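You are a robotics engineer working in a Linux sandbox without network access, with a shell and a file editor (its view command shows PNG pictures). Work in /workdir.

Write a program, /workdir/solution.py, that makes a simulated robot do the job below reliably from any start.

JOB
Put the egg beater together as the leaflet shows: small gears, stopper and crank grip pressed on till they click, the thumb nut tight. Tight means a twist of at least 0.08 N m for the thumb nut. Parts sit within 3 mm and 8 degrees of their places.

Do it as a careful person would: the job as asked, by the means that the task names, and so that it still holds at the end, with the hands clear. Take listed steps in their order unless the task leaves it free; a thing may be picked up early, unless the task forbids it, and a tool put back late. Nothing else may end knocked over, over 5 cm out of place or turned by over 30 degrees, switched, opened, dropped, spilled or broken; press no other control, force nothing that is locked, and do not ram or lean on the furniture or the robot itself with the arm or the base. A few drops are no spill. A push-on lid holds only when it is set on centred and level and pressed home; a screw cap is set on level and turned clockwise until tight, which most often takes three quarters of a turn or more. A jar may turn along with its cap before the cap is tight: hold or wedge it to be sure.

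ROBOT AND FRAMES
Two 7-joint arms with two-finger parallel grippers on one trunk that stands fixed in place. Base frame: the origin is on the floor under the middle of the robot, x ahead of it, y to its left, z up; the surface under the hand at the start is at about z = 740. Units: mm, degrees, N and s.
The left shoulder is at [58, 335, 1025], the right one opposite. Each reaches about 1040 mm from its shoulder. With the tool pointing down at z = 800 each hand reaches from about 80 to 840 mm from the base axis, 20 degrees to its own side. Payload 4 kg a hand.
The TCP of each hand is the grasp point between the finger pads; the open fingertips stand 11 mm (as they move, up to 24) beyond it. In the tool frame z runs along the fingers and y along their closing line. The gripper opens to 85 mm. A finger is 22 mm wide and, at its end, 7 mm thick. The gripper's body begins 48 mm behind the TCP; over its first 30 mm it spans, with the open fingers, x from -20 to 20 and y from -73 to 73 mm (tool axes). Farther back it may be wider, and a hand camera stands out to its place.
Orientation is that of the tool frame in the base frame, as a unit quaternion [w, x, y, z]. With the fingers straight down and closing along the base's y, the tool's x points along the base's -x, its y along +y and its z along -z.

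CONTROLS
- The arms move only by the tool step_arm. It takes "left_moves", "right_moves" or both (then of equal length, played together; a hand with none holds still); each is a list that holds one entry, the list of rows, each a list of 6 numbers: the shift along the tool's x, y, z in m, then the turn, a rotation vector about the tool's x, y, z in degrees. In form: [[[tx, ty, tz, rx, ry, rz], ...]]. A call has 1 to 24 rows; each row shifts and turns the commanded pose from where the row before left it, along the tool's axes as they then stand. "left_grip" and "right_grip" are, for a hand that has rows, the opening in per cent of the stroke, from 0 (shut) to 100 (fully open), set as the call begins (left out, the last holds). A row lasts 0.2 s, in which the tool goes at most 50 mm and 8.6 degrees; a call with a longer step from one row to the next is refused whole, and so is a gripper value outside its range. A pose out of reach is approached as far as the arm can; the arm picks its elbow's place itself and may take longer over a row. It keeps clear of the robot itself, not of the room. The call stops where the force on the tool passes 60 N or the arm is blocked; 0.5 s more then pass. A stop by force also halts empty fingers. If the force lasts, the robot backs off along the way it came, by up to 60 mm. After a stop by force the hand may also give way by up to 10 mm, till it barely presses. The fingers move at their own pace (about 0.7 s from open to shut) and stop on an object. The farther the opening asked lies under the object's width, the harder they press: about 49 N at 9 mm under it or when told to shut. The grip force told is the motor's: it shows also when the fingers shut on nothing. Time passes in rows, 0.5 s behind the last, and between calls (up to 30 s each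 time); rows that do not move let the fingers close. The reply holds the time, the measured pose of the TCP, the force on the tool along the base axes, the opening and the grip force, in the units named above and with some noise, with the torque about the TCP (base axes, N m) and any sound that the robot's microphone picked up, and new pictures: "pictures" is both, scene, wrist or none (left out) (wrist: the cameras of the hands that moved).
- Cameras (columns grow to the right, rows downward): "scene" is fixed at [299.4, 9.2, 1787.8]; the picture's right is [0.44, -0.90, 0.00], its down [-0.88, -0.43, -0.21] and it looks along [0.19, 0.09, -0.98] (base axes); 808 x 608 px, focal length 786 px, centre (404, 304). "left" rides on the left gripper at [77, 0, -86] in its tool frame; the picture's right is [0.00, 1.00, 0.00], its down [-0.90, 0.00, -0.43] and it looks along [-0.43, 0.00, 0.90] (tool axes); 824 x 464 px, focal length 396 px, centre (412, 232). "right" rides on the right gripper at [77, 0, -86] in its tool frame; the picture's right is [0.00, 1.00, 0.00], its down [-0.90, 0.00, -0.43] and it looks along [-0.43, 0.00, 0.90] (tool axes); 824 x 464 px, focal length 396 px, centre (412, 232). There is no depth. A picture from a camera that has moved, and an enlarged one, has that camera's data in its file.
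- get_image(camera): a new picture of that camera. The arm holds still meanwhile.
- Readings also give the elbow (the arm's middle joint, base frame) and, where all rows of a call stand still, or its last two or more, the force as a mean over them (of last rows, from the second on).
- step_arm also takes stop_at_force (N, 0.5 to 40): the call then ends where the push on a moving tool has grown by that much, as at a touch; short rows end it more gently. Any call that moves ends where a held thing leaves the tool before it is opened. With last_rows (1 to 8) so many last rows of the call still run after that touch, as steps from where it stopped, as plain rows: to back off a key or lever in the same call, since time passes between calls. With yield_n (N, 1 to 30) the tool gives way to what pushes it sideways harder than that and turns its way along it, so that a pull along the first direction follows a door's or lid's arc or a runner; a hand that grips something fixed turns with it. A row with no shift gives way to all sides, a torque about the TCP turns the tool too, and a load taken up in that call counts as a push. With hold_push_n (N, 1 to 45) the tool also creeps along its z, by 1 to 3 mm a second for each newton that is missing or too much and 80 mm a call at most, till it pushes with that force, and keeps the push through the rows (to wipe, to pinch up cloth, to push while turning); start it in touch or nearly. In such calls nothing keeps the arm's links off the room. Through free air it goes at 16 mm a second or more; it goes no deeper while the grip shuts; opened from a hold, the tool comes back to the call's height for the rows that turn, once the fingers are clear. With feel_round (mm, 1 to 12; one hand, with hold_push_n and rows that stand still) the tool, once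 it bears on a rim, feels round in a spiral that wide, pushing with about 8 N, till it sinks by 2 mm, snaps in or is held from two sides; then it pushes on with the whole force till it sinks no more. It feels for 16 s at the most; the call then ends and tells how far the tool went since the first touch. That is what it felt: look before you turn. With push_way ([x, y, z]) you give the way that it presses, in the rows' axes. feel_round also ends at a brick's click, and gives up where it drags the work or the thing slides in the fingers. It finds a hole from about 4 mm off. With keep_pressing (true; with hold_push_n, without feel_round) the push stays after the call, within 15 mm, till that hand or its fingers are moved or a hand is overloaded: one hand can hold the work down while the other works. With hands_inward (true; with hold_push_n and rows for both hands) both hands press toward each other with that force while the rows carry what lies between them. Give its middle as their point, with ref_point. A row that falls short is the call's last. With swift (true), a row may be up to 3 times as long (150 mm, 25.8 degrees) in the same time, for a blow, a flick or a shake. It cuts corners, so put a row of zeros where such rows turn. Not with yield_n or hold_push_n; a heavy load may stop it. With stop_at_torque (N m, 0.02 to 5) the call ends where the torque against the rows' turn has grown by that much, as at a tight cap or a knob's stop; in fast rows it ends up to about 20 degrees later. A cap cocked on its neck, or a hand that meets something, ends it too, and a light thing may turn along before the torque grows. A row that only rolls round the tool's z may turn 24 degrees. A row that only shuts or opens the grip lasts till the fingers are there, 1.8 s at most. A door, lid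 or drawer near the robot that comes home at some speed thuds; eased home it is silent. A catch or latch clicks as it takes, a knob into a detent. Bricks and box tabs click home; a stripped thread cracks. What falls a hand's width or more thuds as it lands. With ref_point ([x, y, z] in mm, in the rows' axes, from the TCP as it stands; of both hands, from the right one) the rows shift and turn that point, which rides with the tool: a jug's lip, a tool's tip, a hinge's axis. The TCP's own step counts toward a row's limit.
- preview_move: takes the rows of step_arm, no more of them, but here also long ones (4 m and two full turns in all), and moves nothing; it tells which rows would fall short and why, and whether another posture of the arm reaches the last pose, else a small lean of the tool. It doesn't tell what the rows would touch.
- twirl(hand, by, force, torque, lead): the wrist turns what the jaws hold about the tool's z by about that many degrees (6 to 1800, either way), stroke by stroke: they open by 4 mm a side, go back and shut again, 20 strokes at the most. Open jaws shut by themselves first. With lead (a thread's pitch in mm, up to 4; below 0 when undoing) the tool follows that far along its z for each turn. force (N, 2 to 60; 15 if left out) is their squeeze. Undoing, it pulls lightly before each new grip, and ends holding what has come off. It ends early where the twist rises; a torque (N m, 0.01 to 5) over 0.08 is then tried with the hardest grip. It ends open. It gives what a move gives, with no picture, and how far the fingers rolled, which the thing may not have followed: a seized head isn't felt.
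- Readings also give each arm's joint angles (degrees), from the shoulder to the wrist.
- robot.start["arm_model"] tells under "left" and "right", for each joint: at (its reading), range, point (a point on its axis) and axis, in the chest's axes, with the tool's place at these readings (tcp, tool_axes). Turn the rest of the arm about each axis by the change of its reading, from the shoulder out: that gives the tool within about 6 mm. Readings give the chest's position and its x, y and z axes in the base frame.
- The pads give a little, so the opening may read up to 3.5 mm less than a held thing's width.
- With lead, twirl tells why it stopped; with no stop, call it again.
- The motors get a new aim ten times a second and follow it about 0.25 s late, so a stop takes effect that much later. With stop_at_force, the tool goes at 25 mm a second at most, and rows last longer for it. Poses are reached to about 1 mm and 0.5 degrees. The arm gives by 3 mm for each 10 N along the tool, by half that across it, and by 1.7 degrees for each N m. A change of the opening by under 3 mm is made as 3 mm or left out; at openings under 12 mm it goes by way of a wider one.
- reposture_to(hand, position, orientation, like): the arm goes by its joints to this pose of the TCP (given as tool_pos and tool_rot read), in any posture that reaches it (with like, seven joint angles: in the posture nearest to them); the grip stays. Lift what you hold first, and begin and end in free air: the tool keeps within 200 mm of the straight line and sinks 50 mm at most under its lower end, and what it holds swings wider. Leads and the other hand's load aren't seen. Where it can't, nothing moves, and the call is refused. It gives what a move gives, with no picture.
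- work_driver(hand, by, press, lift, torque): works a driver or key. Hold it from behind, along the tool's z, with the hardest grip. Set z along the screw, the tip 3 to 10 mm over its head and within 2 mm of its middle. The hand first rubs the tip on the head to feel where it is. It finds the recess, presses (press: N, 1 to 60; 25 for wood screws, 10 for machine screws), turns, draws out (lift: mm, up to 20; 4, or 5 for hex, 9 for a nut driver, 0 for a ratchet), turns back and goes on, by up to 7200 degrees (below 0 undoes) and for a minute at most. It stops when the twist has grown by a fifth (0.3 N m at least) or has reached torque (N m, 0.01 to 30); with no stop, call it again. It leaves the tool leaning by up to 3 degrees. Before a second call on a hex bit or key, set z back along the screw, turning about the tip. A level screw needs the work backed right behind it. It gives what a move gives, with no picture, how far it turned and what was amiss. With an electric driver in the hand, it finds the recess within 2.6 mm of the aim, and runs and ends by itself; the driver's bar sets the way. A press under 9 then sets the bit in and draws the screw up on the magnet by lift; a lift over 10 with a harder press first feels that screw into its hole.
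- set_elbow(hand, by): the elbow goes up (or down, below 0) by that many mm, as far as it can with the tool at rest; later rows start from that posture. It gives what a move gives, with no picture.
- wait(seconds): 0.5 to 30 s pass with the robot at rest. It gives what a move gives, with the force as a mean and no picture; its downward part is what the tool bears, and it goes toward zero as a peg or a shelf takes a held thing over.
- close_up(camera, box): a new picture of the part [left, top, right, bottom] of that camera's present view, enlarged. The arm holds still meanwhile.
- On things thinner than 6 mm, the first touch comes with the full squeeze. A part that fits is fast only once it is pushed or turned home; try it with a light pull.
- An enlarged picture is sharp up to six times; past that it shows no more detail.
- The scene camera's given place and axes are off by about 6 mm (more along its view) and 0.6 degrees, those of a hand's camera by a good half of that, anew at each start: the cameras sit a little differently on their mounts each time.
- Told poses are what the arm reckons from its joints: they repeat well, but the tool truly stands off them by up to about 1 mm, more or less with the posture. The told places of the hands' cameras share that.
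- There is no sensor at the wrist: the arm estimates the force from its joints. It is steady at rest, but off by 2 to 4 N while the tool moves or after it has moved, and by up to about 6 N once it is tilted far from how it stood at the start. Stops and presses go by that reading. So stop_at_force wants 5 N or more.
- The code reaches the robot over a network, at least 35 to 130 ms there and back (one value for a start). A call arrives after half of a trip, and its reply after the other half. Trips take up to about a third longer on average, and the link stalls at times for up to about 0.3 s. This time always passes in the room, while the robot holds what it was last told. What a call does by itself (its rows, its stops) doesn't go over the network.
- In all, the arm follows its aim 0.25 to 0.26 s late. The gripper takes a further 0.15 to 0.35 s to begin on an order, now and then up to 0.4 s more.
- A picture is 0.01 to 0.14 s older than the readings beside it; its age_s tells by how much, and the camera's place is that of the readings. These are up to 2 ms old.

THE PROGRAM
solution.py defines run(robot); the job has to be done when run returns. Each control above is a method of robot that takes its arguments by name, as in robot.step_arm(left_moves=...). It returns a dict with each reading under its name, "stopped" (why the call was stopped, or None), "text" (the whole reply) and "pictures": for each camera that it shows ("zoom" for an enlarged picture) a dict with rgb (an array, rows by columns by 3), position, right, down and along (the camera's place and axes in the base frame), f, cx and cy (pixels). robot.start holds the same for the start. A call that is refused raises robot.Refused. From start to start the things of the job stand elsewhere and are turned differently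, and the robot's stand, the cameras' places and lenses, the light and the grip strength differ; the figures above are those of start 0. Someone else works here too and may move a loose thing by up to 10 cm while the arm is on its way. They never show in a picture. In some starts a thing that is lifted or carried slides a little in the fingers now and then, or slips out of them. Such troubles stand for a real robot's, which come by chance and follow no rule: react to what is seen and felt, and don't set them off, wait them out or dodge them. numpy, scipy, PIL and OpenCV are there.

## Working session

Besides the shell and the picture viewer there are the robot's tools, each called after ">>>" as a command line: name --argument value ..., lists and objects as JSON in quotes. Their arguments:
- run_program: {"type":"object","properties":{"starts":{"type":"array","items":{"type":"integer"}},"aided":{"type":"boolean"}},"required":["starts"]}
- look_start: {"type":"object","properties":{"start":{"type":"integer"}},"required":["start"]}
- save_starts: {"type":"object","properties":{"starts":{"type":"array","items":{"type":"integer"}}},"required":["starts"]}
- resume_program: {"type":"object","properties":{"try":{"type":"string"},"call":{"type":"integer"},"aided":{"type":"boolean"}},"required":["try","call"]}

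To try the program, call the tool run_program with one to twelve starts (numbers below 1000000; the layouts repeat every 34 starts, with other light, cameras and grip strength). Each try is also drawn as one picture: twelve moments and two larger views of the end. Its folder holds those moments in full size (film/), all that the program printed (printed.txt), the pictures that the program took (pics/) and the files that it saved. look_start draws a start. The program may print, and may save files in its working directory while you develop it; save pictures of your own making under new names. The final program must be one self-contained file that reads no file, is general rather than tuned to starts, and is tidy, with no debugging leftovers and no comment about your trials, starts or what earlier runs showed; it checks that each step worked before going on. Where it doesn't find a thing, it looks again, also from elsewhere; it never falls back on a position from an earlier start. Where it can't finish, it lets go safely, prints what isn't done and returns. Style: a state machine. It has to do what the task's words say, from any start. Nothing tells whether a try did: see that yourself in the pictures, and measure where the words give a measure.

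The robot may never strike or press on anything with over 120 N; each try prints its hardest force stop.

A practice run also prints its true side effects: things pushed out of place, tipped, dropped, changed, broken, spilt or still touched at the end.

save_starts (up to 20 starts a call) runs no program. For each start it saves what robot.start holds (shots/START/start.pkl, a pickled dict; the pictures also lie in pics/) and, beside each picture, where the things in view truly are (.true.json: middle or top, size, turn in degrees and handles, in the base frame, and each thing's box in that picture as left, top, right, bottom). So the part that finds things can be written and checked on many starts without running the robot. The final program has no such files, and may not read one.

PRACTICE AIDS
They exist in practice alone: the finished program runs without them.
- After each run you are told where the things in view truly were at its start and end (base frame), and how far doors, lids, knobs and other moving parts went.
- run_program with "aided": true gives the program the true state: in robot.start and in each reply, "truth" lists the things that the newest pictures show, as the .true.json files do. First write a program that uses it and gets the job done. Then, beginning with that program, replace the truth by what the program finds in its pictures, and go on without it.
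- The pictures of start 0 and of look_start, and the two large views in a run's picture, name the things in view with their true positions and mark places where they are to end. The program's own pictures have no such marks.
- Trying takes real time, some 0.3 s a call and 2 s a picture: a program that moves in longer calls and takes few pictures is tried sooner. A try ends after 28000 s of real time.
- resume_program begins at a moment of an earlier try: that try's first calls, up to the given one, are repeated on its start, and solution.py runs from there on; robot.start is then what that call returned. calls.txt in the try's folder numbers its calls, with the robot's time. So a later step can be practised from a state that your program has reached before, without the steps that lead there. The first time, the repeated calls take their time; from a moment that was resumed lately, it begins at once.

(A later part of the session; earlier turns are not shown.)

View /workdir/runs/054_start388/film.png

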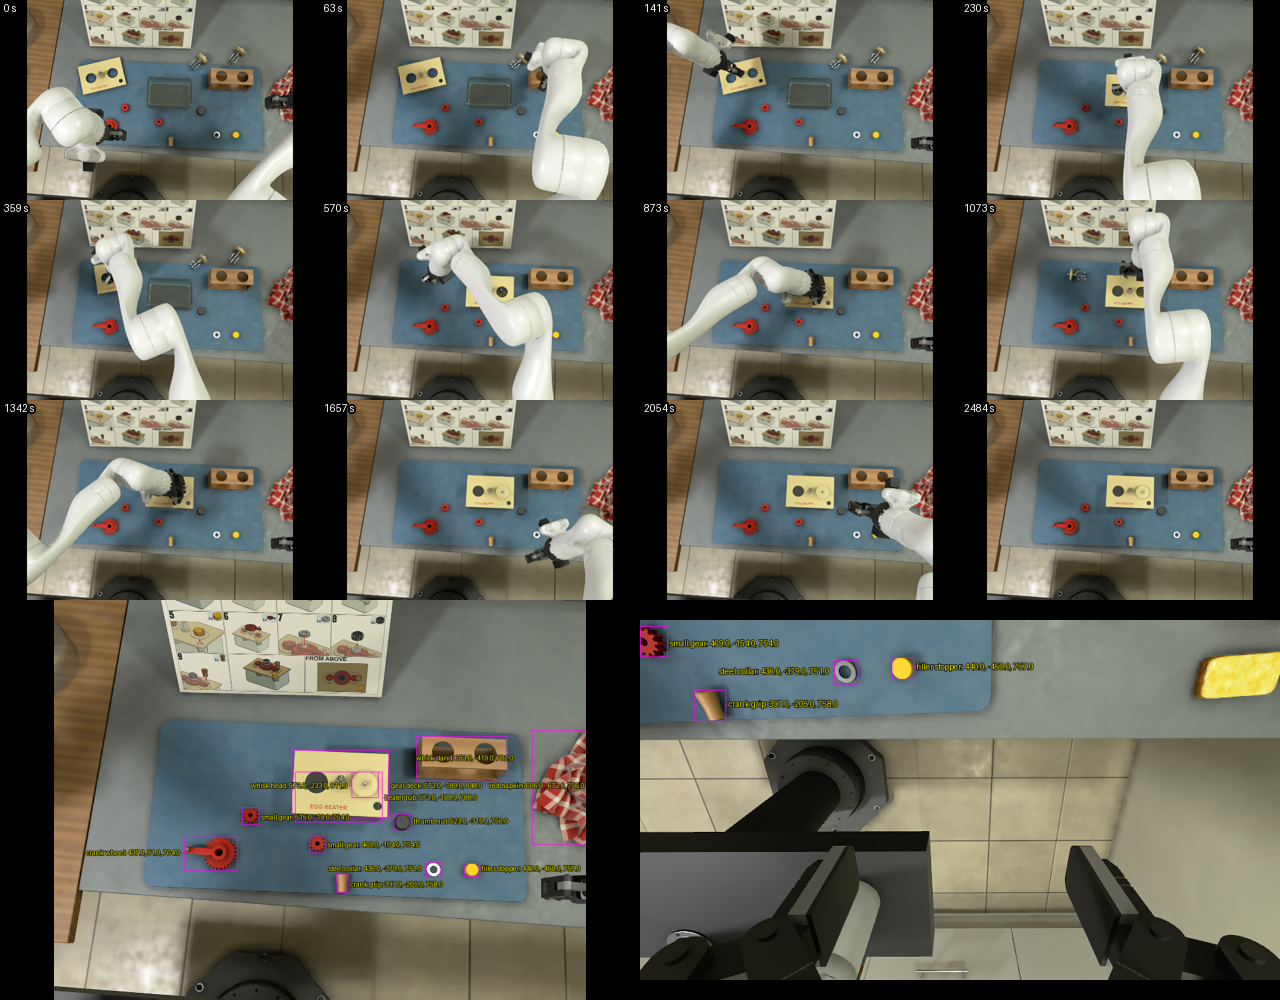

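View /workdir/runs/054_start400/film.png

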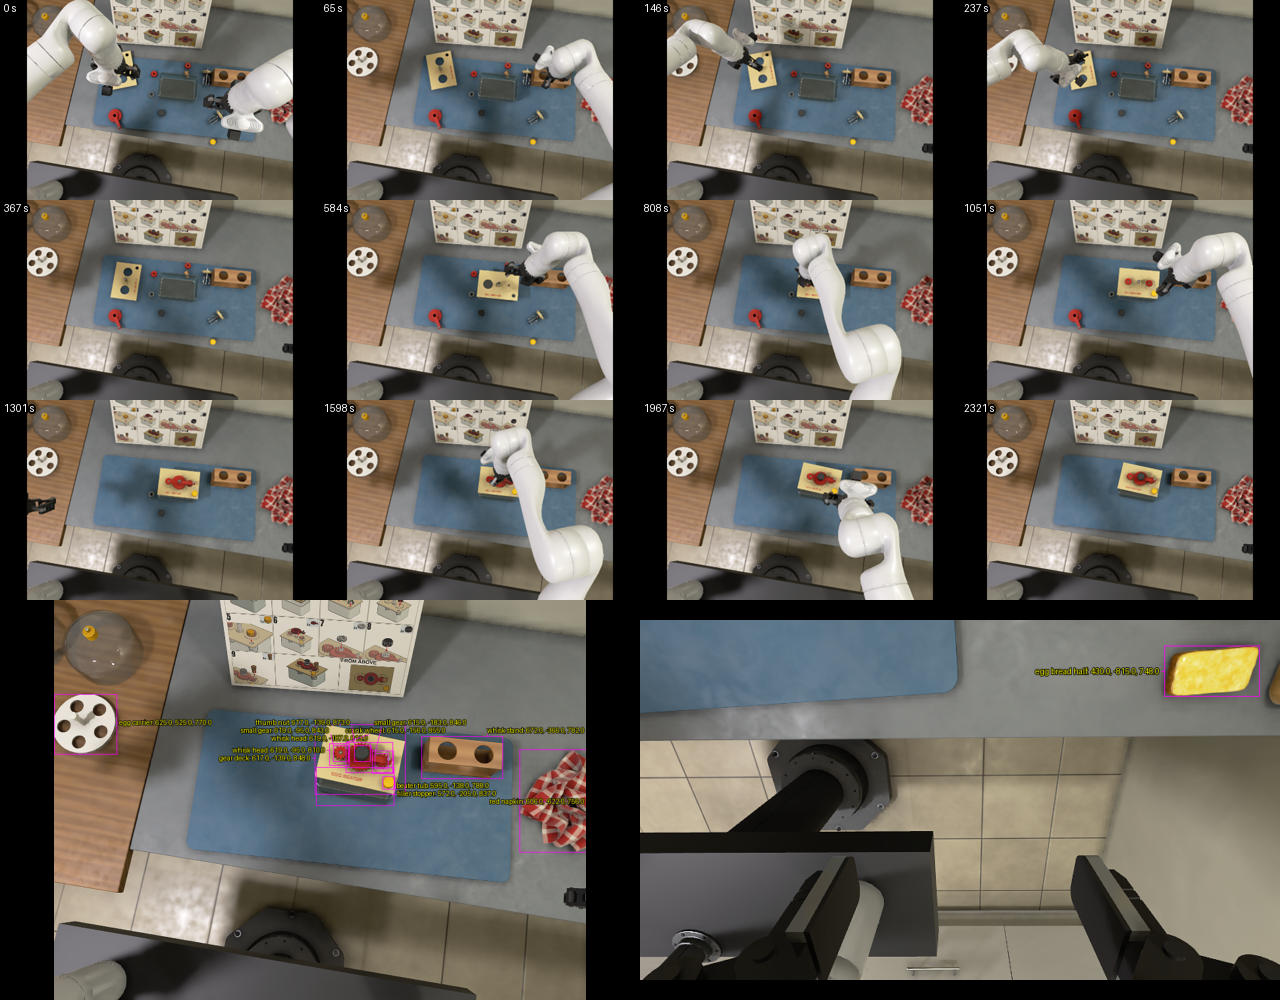

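```bash
cd /workdir; ls; ls runs | tail -20; wc -l src/*.py
```

```text
__pycache__
build.sh
dev
lay.py
lg.sh
mont.py
pics
resume.sh
runs
shots
solution.py
src
start0
tr.sh
v
047_start365
047_start366
048_start340
049_start340
050_start340
051_start118
052_start118
053_start119
054_start371
054_start372
054_start373
054_start374
054_start378
054_start379
054_start388
054_start390
054_start391
054_start395
054_start397
054_start400
   115 src/10_geometry.py
   210 src/20_shapes.py
   337 src/30_vision.py
   225 src/40_kit.py
    53 src/45_gripper.py
   106 src/50_world.py
   275 src/60_arm.py
   172 src/65_finding.py
    56 src/70_views.py
   166 src/72_lookout.py
   277 src/75_planning.py
   228 src/80_steps.py
   554 src/90_assembly.py
  2774 total
```

```bash
cd /workdir; sed -n 1,300p src/90_assembly.py
```

```text
# ---------------------------------------------------------------------------
# The state machine
# ---------------------------------------------------------------------------

class Assembly:
    """Each state is a method that returns the next one; trouble in any of them leads to recover."""

    HOVER = 9.0
    WIRE_ROOM = 6.0
    MOST_SETBACKS = 8
    PROBES = np.vstack([np.zeros(3), ring(1.0, 0.0, 6), np.zeros(3), ring(2.0, 0.0, 12)])
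    ROUND = 7
    TURN = 120
    STEADYING_FORCE = 10.0

    def __init__(self, robot):
        self.robot = robot
        self.world = World()
        self.arms = [Arm(robot, side, self.world) for side in ("left", "right")]
        self.arms[0].partner, self.arms[1].partner = self.arms[::-1]
        self.lookout = Lookout(self.world, self.arms)
        self.work = Work(self.world, self.lookout)
        self.step = self.work.steps[1]
        self.calibrated = self.relaying = self.on_the_work = self.deck_just_found = self.looked_over = False
        self.plan = self.goal = self.trouble = None
        self.twins, self.probes, self.views, self.doubts = [], [], [], []
        self.crank_settings = 0

    def run(self):
        self.go_on(self.survey)

    def go_on(self, state):
        while state is not None:
            try:
                state = state()
            except (Trouble, self.robot.Refused) as trouble:
                self.trouble = trouble
                state = self.recover

    @property
    def part(self):
        return self.step.part

    @property
    def arm(self):
        return self.plan.arm

    # Getting to know the table

    def survey(self):
        self.lookout.survey()
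        self.work.step_for(TUB).part = self.world.the(TUB)
        return self.calibrate

    def calibrate(self):
        for arm in self.arms[::-1]:
            self.lookout.calibrate(arm)
        self.calibrated = True
        return self.take_stock

    def look_afresh(self):
        self.work.find()
        return self.search_table if self.part in self.world.things else self.search_seat

    def search_seat(self):
        """A part that has been lost may have come to lie in its place."""
        step = self.step
        step.part, self.twins = Thing(step.kind, self.work.seat(step).raised(step.rest)), []
        if not self.lookout.inspect(step.part, 20.0):
            return self.search_table
        self.world.things.append(step.part)
        return self.judge

    def search_table(self):
        self.lookout.look_afresh(self.part)
        return self.take_stock

    def take_stock(self):
        self.lookout.take_stock([step.kind for step in self.work.steps if not step.done])
        return self.next_step

    # Fetching a part

    def next_step(self):
        self.step, self.on_the_work = next((step for step in self.work.steps if not step.done), None), False
        if self.step is None:
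            return self.look_it_over
        seat = self.work.seat(self.step)
        loose = self.world.loose(self.step.kind)
        if not loose:
            raise Trouble(f"no loose {self.step.kind.name} is to be seen")
        self.step.part, *self.twins = sorted(loose, key=lambda thing: thing.pose.distance(seat))
        return self.locate

    def locate(self):
        if not (self.lookout.inspect(self.part, 8.0) or self.lookout.inspect(self.part, 35.0)):
            raise Trouble(f"the {self.part.kind.name} is not where it was")
        return self.judge if self.work.has_caught(self.step) else self.choose_grasp

    def target(self):
        step, work, rise = self.step, self.work, self.step.entry + self.HOVER
        if step.kind is DECK:
            work.face_tub()
            return Target(work.seat(step), step.period, rise)
        marks = work.base.pose.apply(DECK.shape.points)
        if work.hangs_in_hole(step):
            return Target(work.seat(step, self.part.pose), 360, rise, marks)
        return Target(work.seat(step), step.period, rise, marks)

    def choose_grasp(self):
        step, planner = self.step, Planner(self.part, self.arms, self.step.grasps_tried)
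        self.part.pose, self.on_the_work = planner.pose, False
        target = self.target()
        direct, relay = planner.to(target), None
        if direct is None or (direct.cost > 7.0 and not self.relaying):
            relay = planner.by_way_of_mat(target, np.inf if direct is None else direct.cost - 1.0)
        if direct is None and relay is None:
            if not self.twins:
                raise Trouble(f"the {step.kind.name} cannot be taken as it lies")
            step.part = self.twins.pop(0)
            return self.locate
        self.plan, self.relaying = relay or direct, relay is not None
        return self.sight_tub if step.kind is DECK and not self.relaying else self.pick

    def sight_tub(self):
        """Measure the tub with the arm that will bring the deck, which then hides it."""
        arm, tub = self.arm, self.work.base
        arm.travel((self.plan.goal @ self.plan.holding).raised(50.0), opening=STROKE)
        pose, merit = fit_closely(tub.shape, tub.pose, [arm.look()], 5.0, LEVEL, self.world.screens(tub.middle))
        if merit > PLAIN:
            tub.pose = pose
        elif self.world.shelf(self.part.pose.p) is None:
            raise Trouble("the tub is not where it was")
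        return self.pick

    def pick(self):
        arm, plan, part = self.arm, self.plan, self.part
        tool = part.pose @ plan.taking
        self.step.grasps_tried.append((arm, tool))
        arm.travel(backed(tool, STAND_OFF), [tool, tool.shifted(plan.way_out * STAND_OFF)], plan.grasp.opening)
        view, screens = arm.look(part.middle, part.shape.radius + 6.0), self.world.screens(part.middle, (part,))
        pose, merit = fit_closely(part.shape, part.pose, [view], 3.0, across(view, part.pose), screens, 4)
        if merit > 0.4:
            part.pose, tool = pose, pose @ plan.taking
        elif self.world.shows(part, view.camera.p) > 0.6:
            raise Trouble(f"the {part.kind.name} is not where it was")

        arm.go([backed(tool, 22.0)], 12.0)
        for _ in range(2):
            if arm.tool.distance(tool) > 1.2:
                arm.touch(tool, 3.0, 9.0)
        if arm.tool.distance(tool) > 2.5:
            raise Trouble(f"the fingers met something on their way to the {part.kind.name}")
        arm.set_gap(0.0)
        if not plan.grasp.hold.fills(arm.gap):
            raise Trouble(f"the fingers missed the {part.kind.name}")

        error = arm.tool.inverse() @ tool
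        arm.load = Thing(part.kind, plan.holding.inverse().shifted(error.p * (1.0, 0.0, 1.0)))
        self.world.things.remove(part)
        if self.step.fastening and self.work.offset(self.step)[0] < 6.0 and self.world.shelf(part.pose.p):
            if self.is_engaged():
                return self.leave_in_place
        if self.work.hangs_in_hole(self.step):
            upright = self.work.seat(self.step, part.pose) @ arm.load.pose.inverse()
            arm.go([upright.raised(10.0), upright.raised(STAND_OFF)], 4.0)
        else:
            arm.go([arm.tool.shifted(plan.way_out * STAND_OFF)], 10.0)
        self.probes = list(self.PROBES[:self.ROUND] if part.kind is DECK else self.PROBES)
        return self.lay_down if self.relaying else self.carry

    # Handling the held part

    def require_hold(self):
        if not self.plan.grasp.hold.fills(self.arm.gap):
            raise Trouble(f"the {self.part.kind.name} has slipped out of the fingers")

    def measure_load(self):
        """See how the part sits in the fingers; the picture, if it shows there."""
        arm, part = self.arm, self.part
        self.require_hold()
        part.pose = arm.tool @ arm.load.pose
        view = arm.look(part.middle - UP * 8.0, part.shape.radius + 14.0)
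        pose, merit = fit_held(part.shape, part.pose, view)
        if merit < 0.4:
            return None
        part.pose, arm.load.pose = pose, arm.tool.inverse() @ pose
        return view

    def height(self):
        """How far the held part is above its goal."""
        return float((self.arm.tool @ self.arm.load.pose).p[2] - self.goal.p[2])

    def lower(self, tool, height, stride):
        """Lower the held part, pushing on past light touches, till it is nearly down at a height."""
        for force in (8.0, 8.0, 12.0):
            touched = self.arm.touch(tool, stride, force)
            self.require_hold()
            if not touched or self.height() < height + 1.3:
                return

    def is_engaged(self):
        """Lift the held part a little. If the deck comes along, the part has taken hold, and is set back."""
        arm, low = self.arm, self.arm.tool
        arm.go([low.raised(4.0)], 4.0)
        self.part.pose = arm.tool @ arm.load.pose
        self.step.engaged = self.work.has_risen(arm.look(), self.part)
        if self.step.engaged:
            arm.touch(low, 1.2, 8.0)
        return self.step.engaged

    def let_go(self):
        arm = self.arm
        self.part.pose, arm.load = arm.tool @ arm.load.pose, None
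        self.world.things.append(self.part)
        arm.set_gap(max(self.plan.grasp.hold.width, arm.gap) + PLAY)
        arm.withdraw()

    def lay_down(self):
        """Lay the part on the mat, to take it anew."""
        arm, self.goal = self.arm, self.plan.goal
        tool = self.goal @ arm.load.pose.inverse()
        arm.travel(tool.raised(25.0), [tool])
        self.measure_load()
        tool = self.goal @ arm.load.pose.inverse()
        if self.plan.grasp.hold is CAGE_HOLD:
            self.let_go_of_cage(tool)
        else:
            self.lower(tool.raised(-15.0), 0.0, 2.0)
            self.let_go()
        return self.locate

    def let_go_of_cage(self, tool):
        """Open just short of the mat, as a push would turn the cage and wedge one of its loops on a finger."""
        self.lower(tool.raised(self.WIRE_ROOM), self.WIRE_ROOM, 2.0)
        self.let_go()
        self.arm.set_gap(0.0)
        if self.arm.gap > 2.0:
            self.step.setbacks = self.MOST_SETBACKS + 1
            raise Trouble("a loop of the whisk is caught on a finger")

    # Putting the part in its place

    def carry(self):
        arm = self.arm
        tool = self.work.seat(self.step, self.plan.goal) @ arm.load.pose.inverse()
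        arm.travel(tool.raised(self.step.entry + self.HOVER), [tool])
        return self.align

    def align(self):
        """Measure the part and its seat with one camera from one place, so that the arm's errors drop out."""
        arm, step, work = self.arm, self.step, self.work
        near = self.measure_load()
        if near is None:
            raise Trouble(f"the {step.kind.name} does not show in the fingers")
        wide = near if step.kind is DECK else arm.look()
        if not (work.track([wide], held=self.part) or self.deck_just_found):
            self.count_setback()
            work.find()
            self.deck_just_found = True
            return self.carry
        self.deck_just_found = False
        work.track_host(step, [near if step.host.kind is WHISK else wide])
        self.goal = work.seat(step, self.part.pose)
        tool = self.goal @ arm.load.pose.inverse()
        if self.world.clearance([tool.raised(step.catch / 2)], self.plan.grasp.skin)[0] < 0.0:
            raise Trouble(f"the {step.kind.name} has slid too far in the fingers")
        arm.settle(tool.raised(step.entry + 3.0))
        return self.set_down

    def set_down(self):
        """Lower the part; where it bears on the rim, lift it and try a little to the side."""
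        arm, step = self.arm, self.step
        arm.heard_click, over = False, step.mouth + 2.5
        probes, self.probes = self.probes[:self.ROUND], self.probes[self.ROUND:]
        for probe in probes:
            tool = self.goal.shifted(probe * (1.3 + step.play)) @ arm.load.pose.inverse()
            if self.height() > over + 2.0:
                self.lower(tool.raised(over), over, 3.0)
            if self.height() > over + 2.0:
                break
            arm.settle(tool.raised(over))
            self.lower(tool.raised(step.rest - 4.5), step.rest, 1.2)
            if step.rest - 3.8 < self.height() < step.catch or (step.fastening == "screw" and self.is_engaged()):
                return self.leave_in_place
            arm.go([tool.raised(over)], 4.0)
        if not self.probes:
            raise Trouble(f"the {step.kind.name} does not go into its place")
        return self.sight_crank if step.host.kind is WHEEL else self.carry

    def sight_crank(self):
        """The crank may have been pushed aside, and the held part hides it from above."""
        views = self.lookout.views_round(self.step.host.part)
        self.work.track(views)
        self.work.track_crank(views)
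        return self.carry

    def leave_in_place(self):
```

```bash
cd /workdir; sed -n 300,560p src/90_assembly.py
```

```text
    def leave_in_place(self):
        self.let_go()
        self.step.engaged |= self.arm.heard_click and self.step.fastening == "press"
        self.on_the_work = True
        return self.check

    def check(self):
        """See where the part has come to lie; look closely if it doesn't seem right."""
        step, part, work = self.step, self.part, self.work
        self.views = views = self.lookout.views_round(part)
        if not work.track(views, part):
            work.find(part)
            self.views = views = self.lookout.views_round(part)
        if work.rides_on_rim(views, part):
            return self.reseat_deck
        pose, merit = fit_closely(part.shape, part.pose, views, 3.0, FREE, work.screens(part))
        if merit > PLAIN:
            part.pose = pose
        if step.kind is DECK:
            work.track_tub()
        work.track_crank(views, part)
        work.track_host(step, views)
        if merit > PLAIN and (work.has_caught(step) if step.fastening else work.is_home(step)):
            return self.judge
        if step.engaged:
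            part.pose = work.seat(step, part.pose).raised(float(np.clip(work.offset(step)[1], 0.0, step.rest)))
        elif not (self.lookout.inspect(part, 20.0) or self.lookout.inspect(part, 55.0)):
            self.on_the_work = False
            raise Trouble(f"the {part.kind.name} is not to be seen in its place")
        return self.judge

    def judge(self):
        """Decide from where the part lies what it needs next."""
        step, work = self.step, self.work
        if step.clicked or (work.is_home(step) and (step.tight or not step.fastening)):
            work.build_in(step)
            return self.review
        if not (step.fastening and work.has_caught(step)):
            self.count_setback()
            return self.choose_grasp
        self.on_the_work = True
        step.fastenings_tried += 1
        if step.fastenings_tried <= 3:
            return self.press if step.fastening == "press" else self.tighten
        self.doubts.append(step.name)
        work.build_in(step)
        return self.review

    def review(self):
        """A whisk that has been knocked out of its hole has to be put in again."""
        work, self.on_the_work = self.work, False
        for step in work.free_whisks():
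            part = step.part
            if fit(part.shape, part.pose, self.views, 2.0, LEVEL, work.screens(part))[1] > PLAIN:
                continue
            found = self.lookout.inspect(part, 25.0)
            if found and work.is_home(step):
                work.build_in(step)
                continue
            step.done = part.built_in = False
            step.setbacks += 1
            if not found:
                self.world.things.remove(part)
        return self.next_step

    @staticmethod
    def reach_first(options, way):
        """Bring the first arm that can to the start of its way; way gives the poses and the opening for an option."""
        for arm, tool in options[:40:5]:
            with contextlib.suppress(OutOfReach):
                (start, *onward), opening = way(tool)
                arm.travel(start, onward, opening)
                return arm, tool
        raise OutOfReach("no arm reaches the part on the work")

    def press(self):
        """Press the part home with shut fingertips, harder and harder, till it clicks."""
        arm, tool = self.reach_first(plan_presses(self.arms, self.part, self.step.host.part),
                                     lambda pose: ([pose.raised(25.0), pose], 0.0))
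        arm.heard_click = False
        arm.go([tool.raised(6.0)], 6.0)
        arm.touch(tool.raised(-2.0), 1.5, 6.0)
        arm.press(further=3.0 * (self.step.fastenings_tried > 1))
        self.step.engaged = arm.heard_click
        arm.set_gap(2 * PLAY)
        arm.go([arm.tool.raised(35.0)], 7.0)
        return self.check

    def tighten(self):
        """Turn the nut down in strokes, bearing on it so that the tub doesn't turn along, till it takes a twist."""
        nut, step, hold = self.part, self.step, NUT.holds[0]
        opening = hold.width + PLAY

        def tool_at(grip, turned):
            return Pose((*self.work.seat(step).p[:2], nut.pose.p[2])).spun(-turned) @ grip

        arm, grip = self.reach_first(plan_strokes(self.arms, nut, hold, self.TURN), lambda grip: (
            [tool_at(grip, 0).raised(30.0)] + [tool_at(grip, self.TURN * k / 2) for k in range(3)], opening))

        def stroke(start, by, pace, **options):
            """Take the nut, turn it, and tell how far that went and what twist it then bore."""
            poses = [tool_at(grip, start + by * share) for share in np.linspace(0, 1, 1 + math.ceil(by / pace))]
            arm.settle(poses[0])
            arm.set_gap(0.0)
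            if not hold.fills(arm.gap):
                raise Trouble("the fingers missed the thumb nut")
            arm.bear_down([row_between(a, b) for a, b in zip(poses, poses[1:])] + [STILL] * 3,
                          self.STEADYING_FORCE, **options)
            went, twist = poses[0].angle(arm.tool), arm.twist
            nut.pose = nut.pose.raised(-min(THREAD_PITCH * went / 360, max(self.work.offset(step)[1], 0.0)))
            arm.set_gap(opening)
            arm.go([tool_at(grip, start + went * share) for share in np.linspace(1, 0, 2 + int(went / 8))])
            return went, twist

        idle_twists = []
        for count in range(round((max(self.work.offset(step)[1], 0.0) / THREAD_PITCH + 2.5) * 360 / self.TURN)):
            if count % 4 == 0:
                self.work.track([arm.look()], nut)
            went, twist = stroke(0, self.TURN, 8.0, stop_at_torque=0.3)
            if went > self.TURN - 4.0:
                idle_twists.append(twist)
            elif self.work.offset(step)[1] < 2.0:
                least = 0.22 + float(np.median(idle_twists[:8] or [0.0]))
                step.tight = all(stroke(0, 12, 1.0)[1] > least for _ in range(2))
                if step.tight:
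                    break
        arm.withdraw()
        return self.check

    def reseat_deck(self):
        """Take the deck by its post, or by the nut on that, and let it down into the tub."""
        work, deck, nut = self.work, self.work.base, self.work.step_for(NUT)
        self.count_setback()
        work.track_tub()
        handle, hold = (nut.part, NUT.holds[0]) if nut.done or nut is self.step else (deck, THREAD_HOLD)
        post, back = Pose(handle.pose.p), work.deck_seat() @ deck.pose.inverse()
        arm, grip = self.reach_first(plan_strokes(self.arms, handle, hold), lambda grip: (
            [post.raised(35.0) @ grip, post @ grip, back @ post @ grip], hold.width + PLAY))
        if not arm.touch(post @ grip, 3.0, 9.0):
            arm.set_gap(0.0)
            if hold.fills(arm.gap):
                seated = back @ arm.tool
                arm.go([arm.tool.raised(7.0), seated.raised(12.0)], 4.0)
                arm.touch(seated.raised(-2.0), 1.2, 8.0)
                work.move(work.deck_seat(), self.step and self.part)
            arm.set_gap(hold.width + PLAY)
        arm.withdraw()
        return self.check if self.step else self.look_it_over

    def set_crank(self):
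        """Take the crank by its grip, loosely, and bring it round to where the leaflet shows it."""
        work, step, hold = self.work, self.work.step_for(GRIP), GRIP.holds[0]
        self.crank_settings += 1
        turned, spin = work.crank_turn(), Pose(R=work.step_for(WHEEL).part.pose.R)

        def tool_at(grip, share):
            return work.seat(step.host).spun(share * turned) @ Pose(step.seat) @ grip

        options = [(arm, spin.inverse() @ grip) for arm, grip in plan_strokes(self.arms, step.part, hold)]
        arm, grip = self.reach_first(
            [(arm, grip) for arm, grip in options if abs(grip.R[1, 1]) > 0.85],
            lambda grip: ([tool_at(grip, 1).raised(35.0), tool_at(grip, 1), tool_at(grip, 0)], hold.width + PLAY))
        work.track([arm.look()])
        if not arm.touch(tool_at(grip, 1), 3.0, 9.0):
            arm.set_gap(hold.width + 1.0)
            arm.go([tool_at(grip, share) for share in np.linspace(1, 0, 5)], 1.0)
            arm.settle(tool_at(grip, 0))
            arm.set_gap(hold.width + PLAY)
        arm.withdraw()
        return self.look_it_over

    # Ending, well or badly

    def count_setback(self):
        step = self.step or self.work.steps[-1]
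        step.setbacks += 1
        if step.setbacks > self.MOST_SETBACKS:
            raise Trouble("too many tries have failed")

    def free_hands(self):
        """Lay down what is still held, and take open fingers away from everything."""
        for arm in self.arms:
            if arm.load is not None and self.plan.grasp.hold.fills(arm.gap):
                with contextlib.suppress(Trouble, self.robot.Refused):
                    self.plan.goal = plan_laying_down(arm, self.plan.grasp)
                    self.lay_down()
            if arm.load is not None and self.plan.grasp.hold.fills(arm.gap):
                arm.touch(arm.tool.raised(TABLE - arm.tool.p[2]), 4.0, 8.0)
            arm.load = None
            if arm.tool.p[2] < MAT + 200.0:
                arm.set_gap(min(arm.gap + PLAY, STROKE))
                arm.withdraw()

    def recover(self):
        step = self.step or self.work.steps[-1]
        print(f"Setback at '{step.name}': {self.trouble}.")
        step.setbacks += 1
        if step.setbacks > self.MOST_SETBACKS + 2:
            return self.finish
        self.free_hands()
        self.relaying = False
        if step.setbacks > self.MOST_SETBACKS:
            return self.finish
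        if self.step is None:
            return self.look_it_over
        if not self.calibrated:
            return self.survey
        if self.on_the_work:
            return self.check
        return self.next_step if isinstance(self.trouble, OutOfReach) and step.setbacks < 3 else self.look_afresh

    def look_it_over(self):
        """Make sure that later steps have left the earlier ones as they were."""
        work = self.work
        views = self.lookout.views_round(work.base, distance=110.0)
        if not work.track(views):
            work.find()
            views = self.lookout.views_round(work.base, distance=110.0)
        if work.rides_on_rim(views):
            return self.reseat_deck
        work.track_tub()
        if not work.covers_tub():
            return self.reseat_deck
        work.track_crank(views)
        if abs(work.crank_turn()) > 1.2 and self.crank_settings < 3:
            return self.set_crank
        if abs(work.crank_turn()) > 7.0:
            self.doubts.append("crank as the leaflet shows it")
        for step in work.steps[2:]:
            part = step.part
            part.pose, _ = fit(part.shape, part.pose, views, 2.0, LEVEL, work.screens(part))
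            hits = np.concatenate([Matches(view, part.shape, part.pose, 2.4, work.screens(part)).hits(0.8)
                                   for view in views])
            if not work.is_home(step) or (len(hits) > 40 and hits.mean() < LIKELY):
                self.doubts.append(step.name)
        self.looked_over = True
        return self.finish

    def finish(self):
        for arm in self.arms:
            with contextlib.suppress(Trouble, self.robot.Refused):
                arm.go_home()
        left = [step.name for step in self.work.steps if not step.done]
        if left:
            print(f"Not done: {'; '.join(left)}. The last trouble: {self.trouble}.")
        elif not self.looked_over:
            print(f"All steps are done, but the work could not be looked over: {self.trouble}.")
        elif not self.doubts:
            print("The egg beater is put together.")
        if self.doubts:
            print(f"Could not make sure of: {'; '.join(dict.fromkeys(self.doubts))}.")


def run(robot):
    Assembly(robot).run()
```

```bash
cd /workdir; cat src/80_steps.py
```

```text
# ---------------------------------------------------------------------------
# The leaflet's steps
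# ---------------------------------------------------------------------------

@dataclass(eq=False)
class Step:
    """A part and its seat, which is a point of the part that an earlier step has put on.

    Heights count from the seat: the part first passes its host at entry, must find its way in at mouth, and comes
    to rest at rest. It is spun against the deck by spin and any multiple of period, and is loose sideways by play.
    """
    name: str
    kind: Kind
    host: "Step" = None
    seat: tuple = (0, 0, 0)
    entry: float = 0.0
    mouth: float = 0.0
    rest: float = 0.0
    play: float = 0.0
    spin: float = 0.0
    period: int = 15
    fastening: str = ""

    part: Thing = None
    done: bool = False
    engaged: bool = False
    tight: bool = False
    fastenings_tried: int = 0
    setbacks: int = 0
    grasps_tried: list = field(default_factory=list)

    @property
    def catch(self):
        """Below this height the part has found its way in."""
        return max(self.rest + 1.3, self.mouth - 2.5)

    @property
    def clicked(self):
        return self.engaged and self.fastening == "press"


def leaflet_steps():
    tub = Step("tub", TUB, done=True)
    deck = Step("deck on the tub", DECK, tub, (0, 0, DECK_OVER_TUB), 7.0, 6.0, play=2.0, period=360)
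    whisks = [Step(f"{which} whisk in its hole", WHISK, deck, (x, 0, 0), 62.0, 5.0)
              for which, x in (("first", WHISK_X), ("second", -WHISK_X))]
    gears = [Step(f"{which} small gear pressed on", GEAR, whisk, (0, 0, 4), 12.0, 12.0,
                  spin=15.0, period=30, fastening="press") for which, whisk in zip(("first", "second"), whisks)]
    stopper = Step("stopper pressed in", STOPPER, deck, (*FILLER, -5), 5.0, 5.0, fastening="press")
    wheel = Step("crank wheel on the post", WHEEL, deck, (0, 0, 4), 37.7, 27.7, period=360)
    collar = Step("collar on the post", COLLAR, deck, (0, 0, 23.4), 18.3, 8.3)
    nut = Step("thumb nut tight", NUT, deck, (0, 0, 32), 9.7, 9.7, rest=7.1, fastening="screw")
    grip = Step("crank grip pressed on", GRIP, wheel, (CRANK_LENGTH, 0, 20), 12.9, 12.9, fastening="press")
    return [tub, deck, *whisks, *gears, stopper, wheel, collar, nut, grip]


class Work:
    """The steps, and where what they have built stands."""

    def __init__(self, world, lookout):
        self.world, self.lookout = world, lookout
        self.steps = leaflet_steps()

    @property
    def base(self):
        """The top of the work: the deck once it is on, and the tub before."""
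        tub, deck = self.steps[:2]
        return deck.part if deck.done else tub.part

    def step_for(self, kind):
        return next(step for step in self.steps if step.kind is kind)

    def face_tub(self):
        """The deck fits either way round: choose so that pressing the stopper can't tip the tub off the mat."""
        tub = self.step_for(TUB).part
        tub.pose = max(tub.pose, tub.pose.spun(180),
                       key=lambda pose: np.min(MAT_HALF - np.abs(self.world.on_mat(pose.apply((*FILLER, 0)))[:2])))

    def seat(self, step, like=None):
        """Where a step's part belongs; with like, spun as near to that pose as it may be."""
        seat = Pose(step.host.part.pose.apply(step.seat), self.base.pose.spun(step.spin).R)
        if like is None:
            return seat
        turned = bearing((seat.R.T @ like.R)[:, 0])
        return seat.spun(turned - wrap(turned, step.period) * bool(step.kind.shape.spin_period))

    def offset(self, step):
        """How far a step's part is beside its seat, and how far above it."""
        x, y, z = step.part.pose.p - self.seat(step).p
        return math.hypot(x, y), z

    def has_caught(self, step):
        """Whether a step's part stands upright on the way down to its seat."""
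        aside, height = self.offset(step)
        highest = max(step.catch + 0.7, step.rest + 3.2)
        return aside < 2.4 + 1.5 * step.play and -3.0 < height < highest and step.part.pose.tilt < 7.0

    def deck_seat(self):
        """Where the deck belongs on the tub, the way round that it lies."""
        tub, deck = (step.part.pose for step in self.steps[:2])
        return min((tub.raised(DECK_OVER_TUB).spun(a) for a in (0, 180)), key=deck.angle)

    def covers_tub(self):
        deck, seat = self.step_for(DECK).part.pose, self.deck_seat()
        return deck.distance(seat) < 6.0 and deck.angle(seat) < 6.0

    def is_home(self, step):
        if step.kind is DECK and not self.covers_tub():
            return False
        steepest = min(5.0, math.degrees(2.5 / step.kind.shape.radius))
        return self.has_caught(step) and self.offset(step)[1] < 2.2 and step.part.pose.tilt < steepest

    def hangs_in_hole(self, step):
        """Whether a step's part is a whisk that reaches through the deck, however askew."""
        aside, height = self.offset(step)
        return step.kind in WHISKS and aside < 20.0 and height < 20.0 and step.part.pose.tilt < 55.0

    def build_in(self, step):
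        pose = step.part.pose
        step.part.pose = Pose((*pose.p[:2], self.seat(step).p[2]), frame(UP, pose.R[:, 0]))
        step.done = step.part.built_in = step.host.part.built_in = True
        if step.kind is GEAR:
            self.join(step.host, step)

    def join(self, whisk, gear):
        """From now on a whisk and the gear that is pressed on it are one part."""
        whisk.kind, whisk.spin, whisk.period = GEARED_WHISK, gear.spin, gear.period
        whisk.part.kind, whisk.part.pose = GEARED_WHISK, gear.part.pose.raised(-gear.seat[2])
        self.world.things.remove(gear.part)
        self.steps.remove(gear)

    def free_whisks(self):
        """The steps of the whisks that only lie in their holes, as the crank wheel is not yet over them."""
        covered = self.step_for(WHEEL).done
        return [step for step in self.steps if step.done and step.kind in WHISKS and not covered]

    def screens(self, but, also=None):
        things = [step.part for step in self.steps[1:] if step.done] + [also]
        return [(thing.shape, thing.pose) for thing in things if thing not in (but, None)]

    def move(self, pose, rider=None):
        """Take it that the deck is at a pose, with the tub under it, all that is built and a part that sits on it."""
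        tub, deck = (step.part for step in self.steps[:2])
        spin = turn(UP, pose.yaw - deck.pose.yaw)
        change = Pose(pose.p - spin @ deck.pose.p, spin)
        for thing in [step.part for step in self.steps[1:] if step.done] + [rider] * (rider is not None):
            thing.pose = change @ thing.pose
        tub.pose = deck.pose.raised(MAT - deck.pose.p[2])

    def track(self, views, rider=None, held=None):
        """Follow the deck as it is nudged about; tell whether the pictures show it."""
        deck = self.base
        if deck.kind is not DECK:
            return True
        start, screens = deck.pose.raised(MAT + DECK_OVER_TUB - deck.pose.p[2]), self.screens(deck, rider or held)
        pose, _ = fit_closely(deck.shape, start, views, 5.0, LEVEL, screens, 5)
        pose, merit = fit(deck.shape, pose, views, 1.5, UPRIGHT, screens)
        if merit > PLAIN:
            self.move(pose, rider)
        return merit > PLAIN

    def track_host(self, step, views):
        """Follow the part that carries a step's seat, which has some play on the deck."""
        host = step.host.part
        if host is not self.base:
            pose, merit = fit_closely(host.shape, host.pose, views, 2.5, LEVEL, self.screens(host, step.part), 4)
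            if merit > (0.7 if host.kind is WHEEL else LIKELY):
                if np.linalg.norm(pose.apply(step.seat) - host.pose.apply(step.seat)) < 4.0:
                    host.pose = pose

    def track_tub(self):
        """Look in under the deck for the tub, as the one may have been moved without the other."""
        tub, deck = (step.part for step in self.steps[:2])
        views, screens = self.lookout.views_round(tub, low=True), [(deck.shape, deck.pose)]
        pose, merit = fit_closely(tub.shape, tub.pose, views, 5.0, LEVEL, screens)
        if merit < 0.6:
            poses = [tub.pose.spun(a) for a in range(-90, 90, 5)]
            found, _ = find_large(TUB, poses, level_shifts(110, 110, 5), views, screens)
            pose, merit = fit_closely(tub.shape, found.pose, views, 3.0, LEVEL, screens)
        if merit > 0.6:
            tub.pose = pose

    def track_crank(self, views, rider=None):
        """Follow the crank wheel as it turns on its post; as one tooth looks like the next, try several."""
        step, grip = self.step_for(WHEEL), self.step_for(GRIP)
        if step.done:
            wheel, screens = step.part, self.screens(step.part, rider)
            found = [fit(wheel.shape, wheel.pose.spun(a), views, 1.5, LEVEL, screens) for a in range(-45, 46, 3)]
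            pose, merit = max(found, key=lambda result: result[1] - 0.001 * result[0].angle(wheel.pose))
            if merit > PLAIN:
                wheel.pose = pose
            if grip.done:
                grip.part.pose = self.seat(grip)

    def crank_turn(self):
        """How far the crank points away from where the leaflet shows it."""
        return wrap(self.step_for(WHEEL).part.pose.yaw - self.base.pose.yaw, 360)

    def has_risen(self, view, held):
        """Whether a picture shows the deck lifted along with a held part."""
        deck = self.base
        pose, merit = fit_closely(deck.shape, deck.pose, [view], 7.0, FREE, self.screens(deck, held))
        return merit > PLAIN and pose.apply(deck.pose.local(held.pose.p))[2] - held.pose.p[2] > 1.8

    def rides_on_rim(self, views, rider=None):
        """Whether pictures from two sides show the deck up on the tub's rim."""
        deck = self.base
        if deck.kind is not DECK:
            return False
        pose, merit = fit_closely(deck.shape, deck.pose, views, 7.0, FREE, self.screens(deck, rider), 4)
        if merit > 0.6 and pose.p[2] > MAT + DECK_OVER_TUB + 2.3:
            self.move(pose, rider)
            return True
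        return False

    def find(self, rider=None):
        """Look for the deck from farther off, as it has been moved."""
        deck = self.base
        if deck.kind is DECK:
            views = self.lookout.views_round(deck, distance=230.0)
            poses = [deck.pose.spun(a) for a in range(-60, 61, 3)]
            plate, merit = find_large(PLATE, poses, level_shifts(130, 130, 6), views)
            if merit > PLAIN:
                self.move(plate.pose, rider)
            if not (self.track(views, rider) or self.rides_on_rim(views, rider)):
                raise Trouble("the deck is not to be seen on the tub")
```

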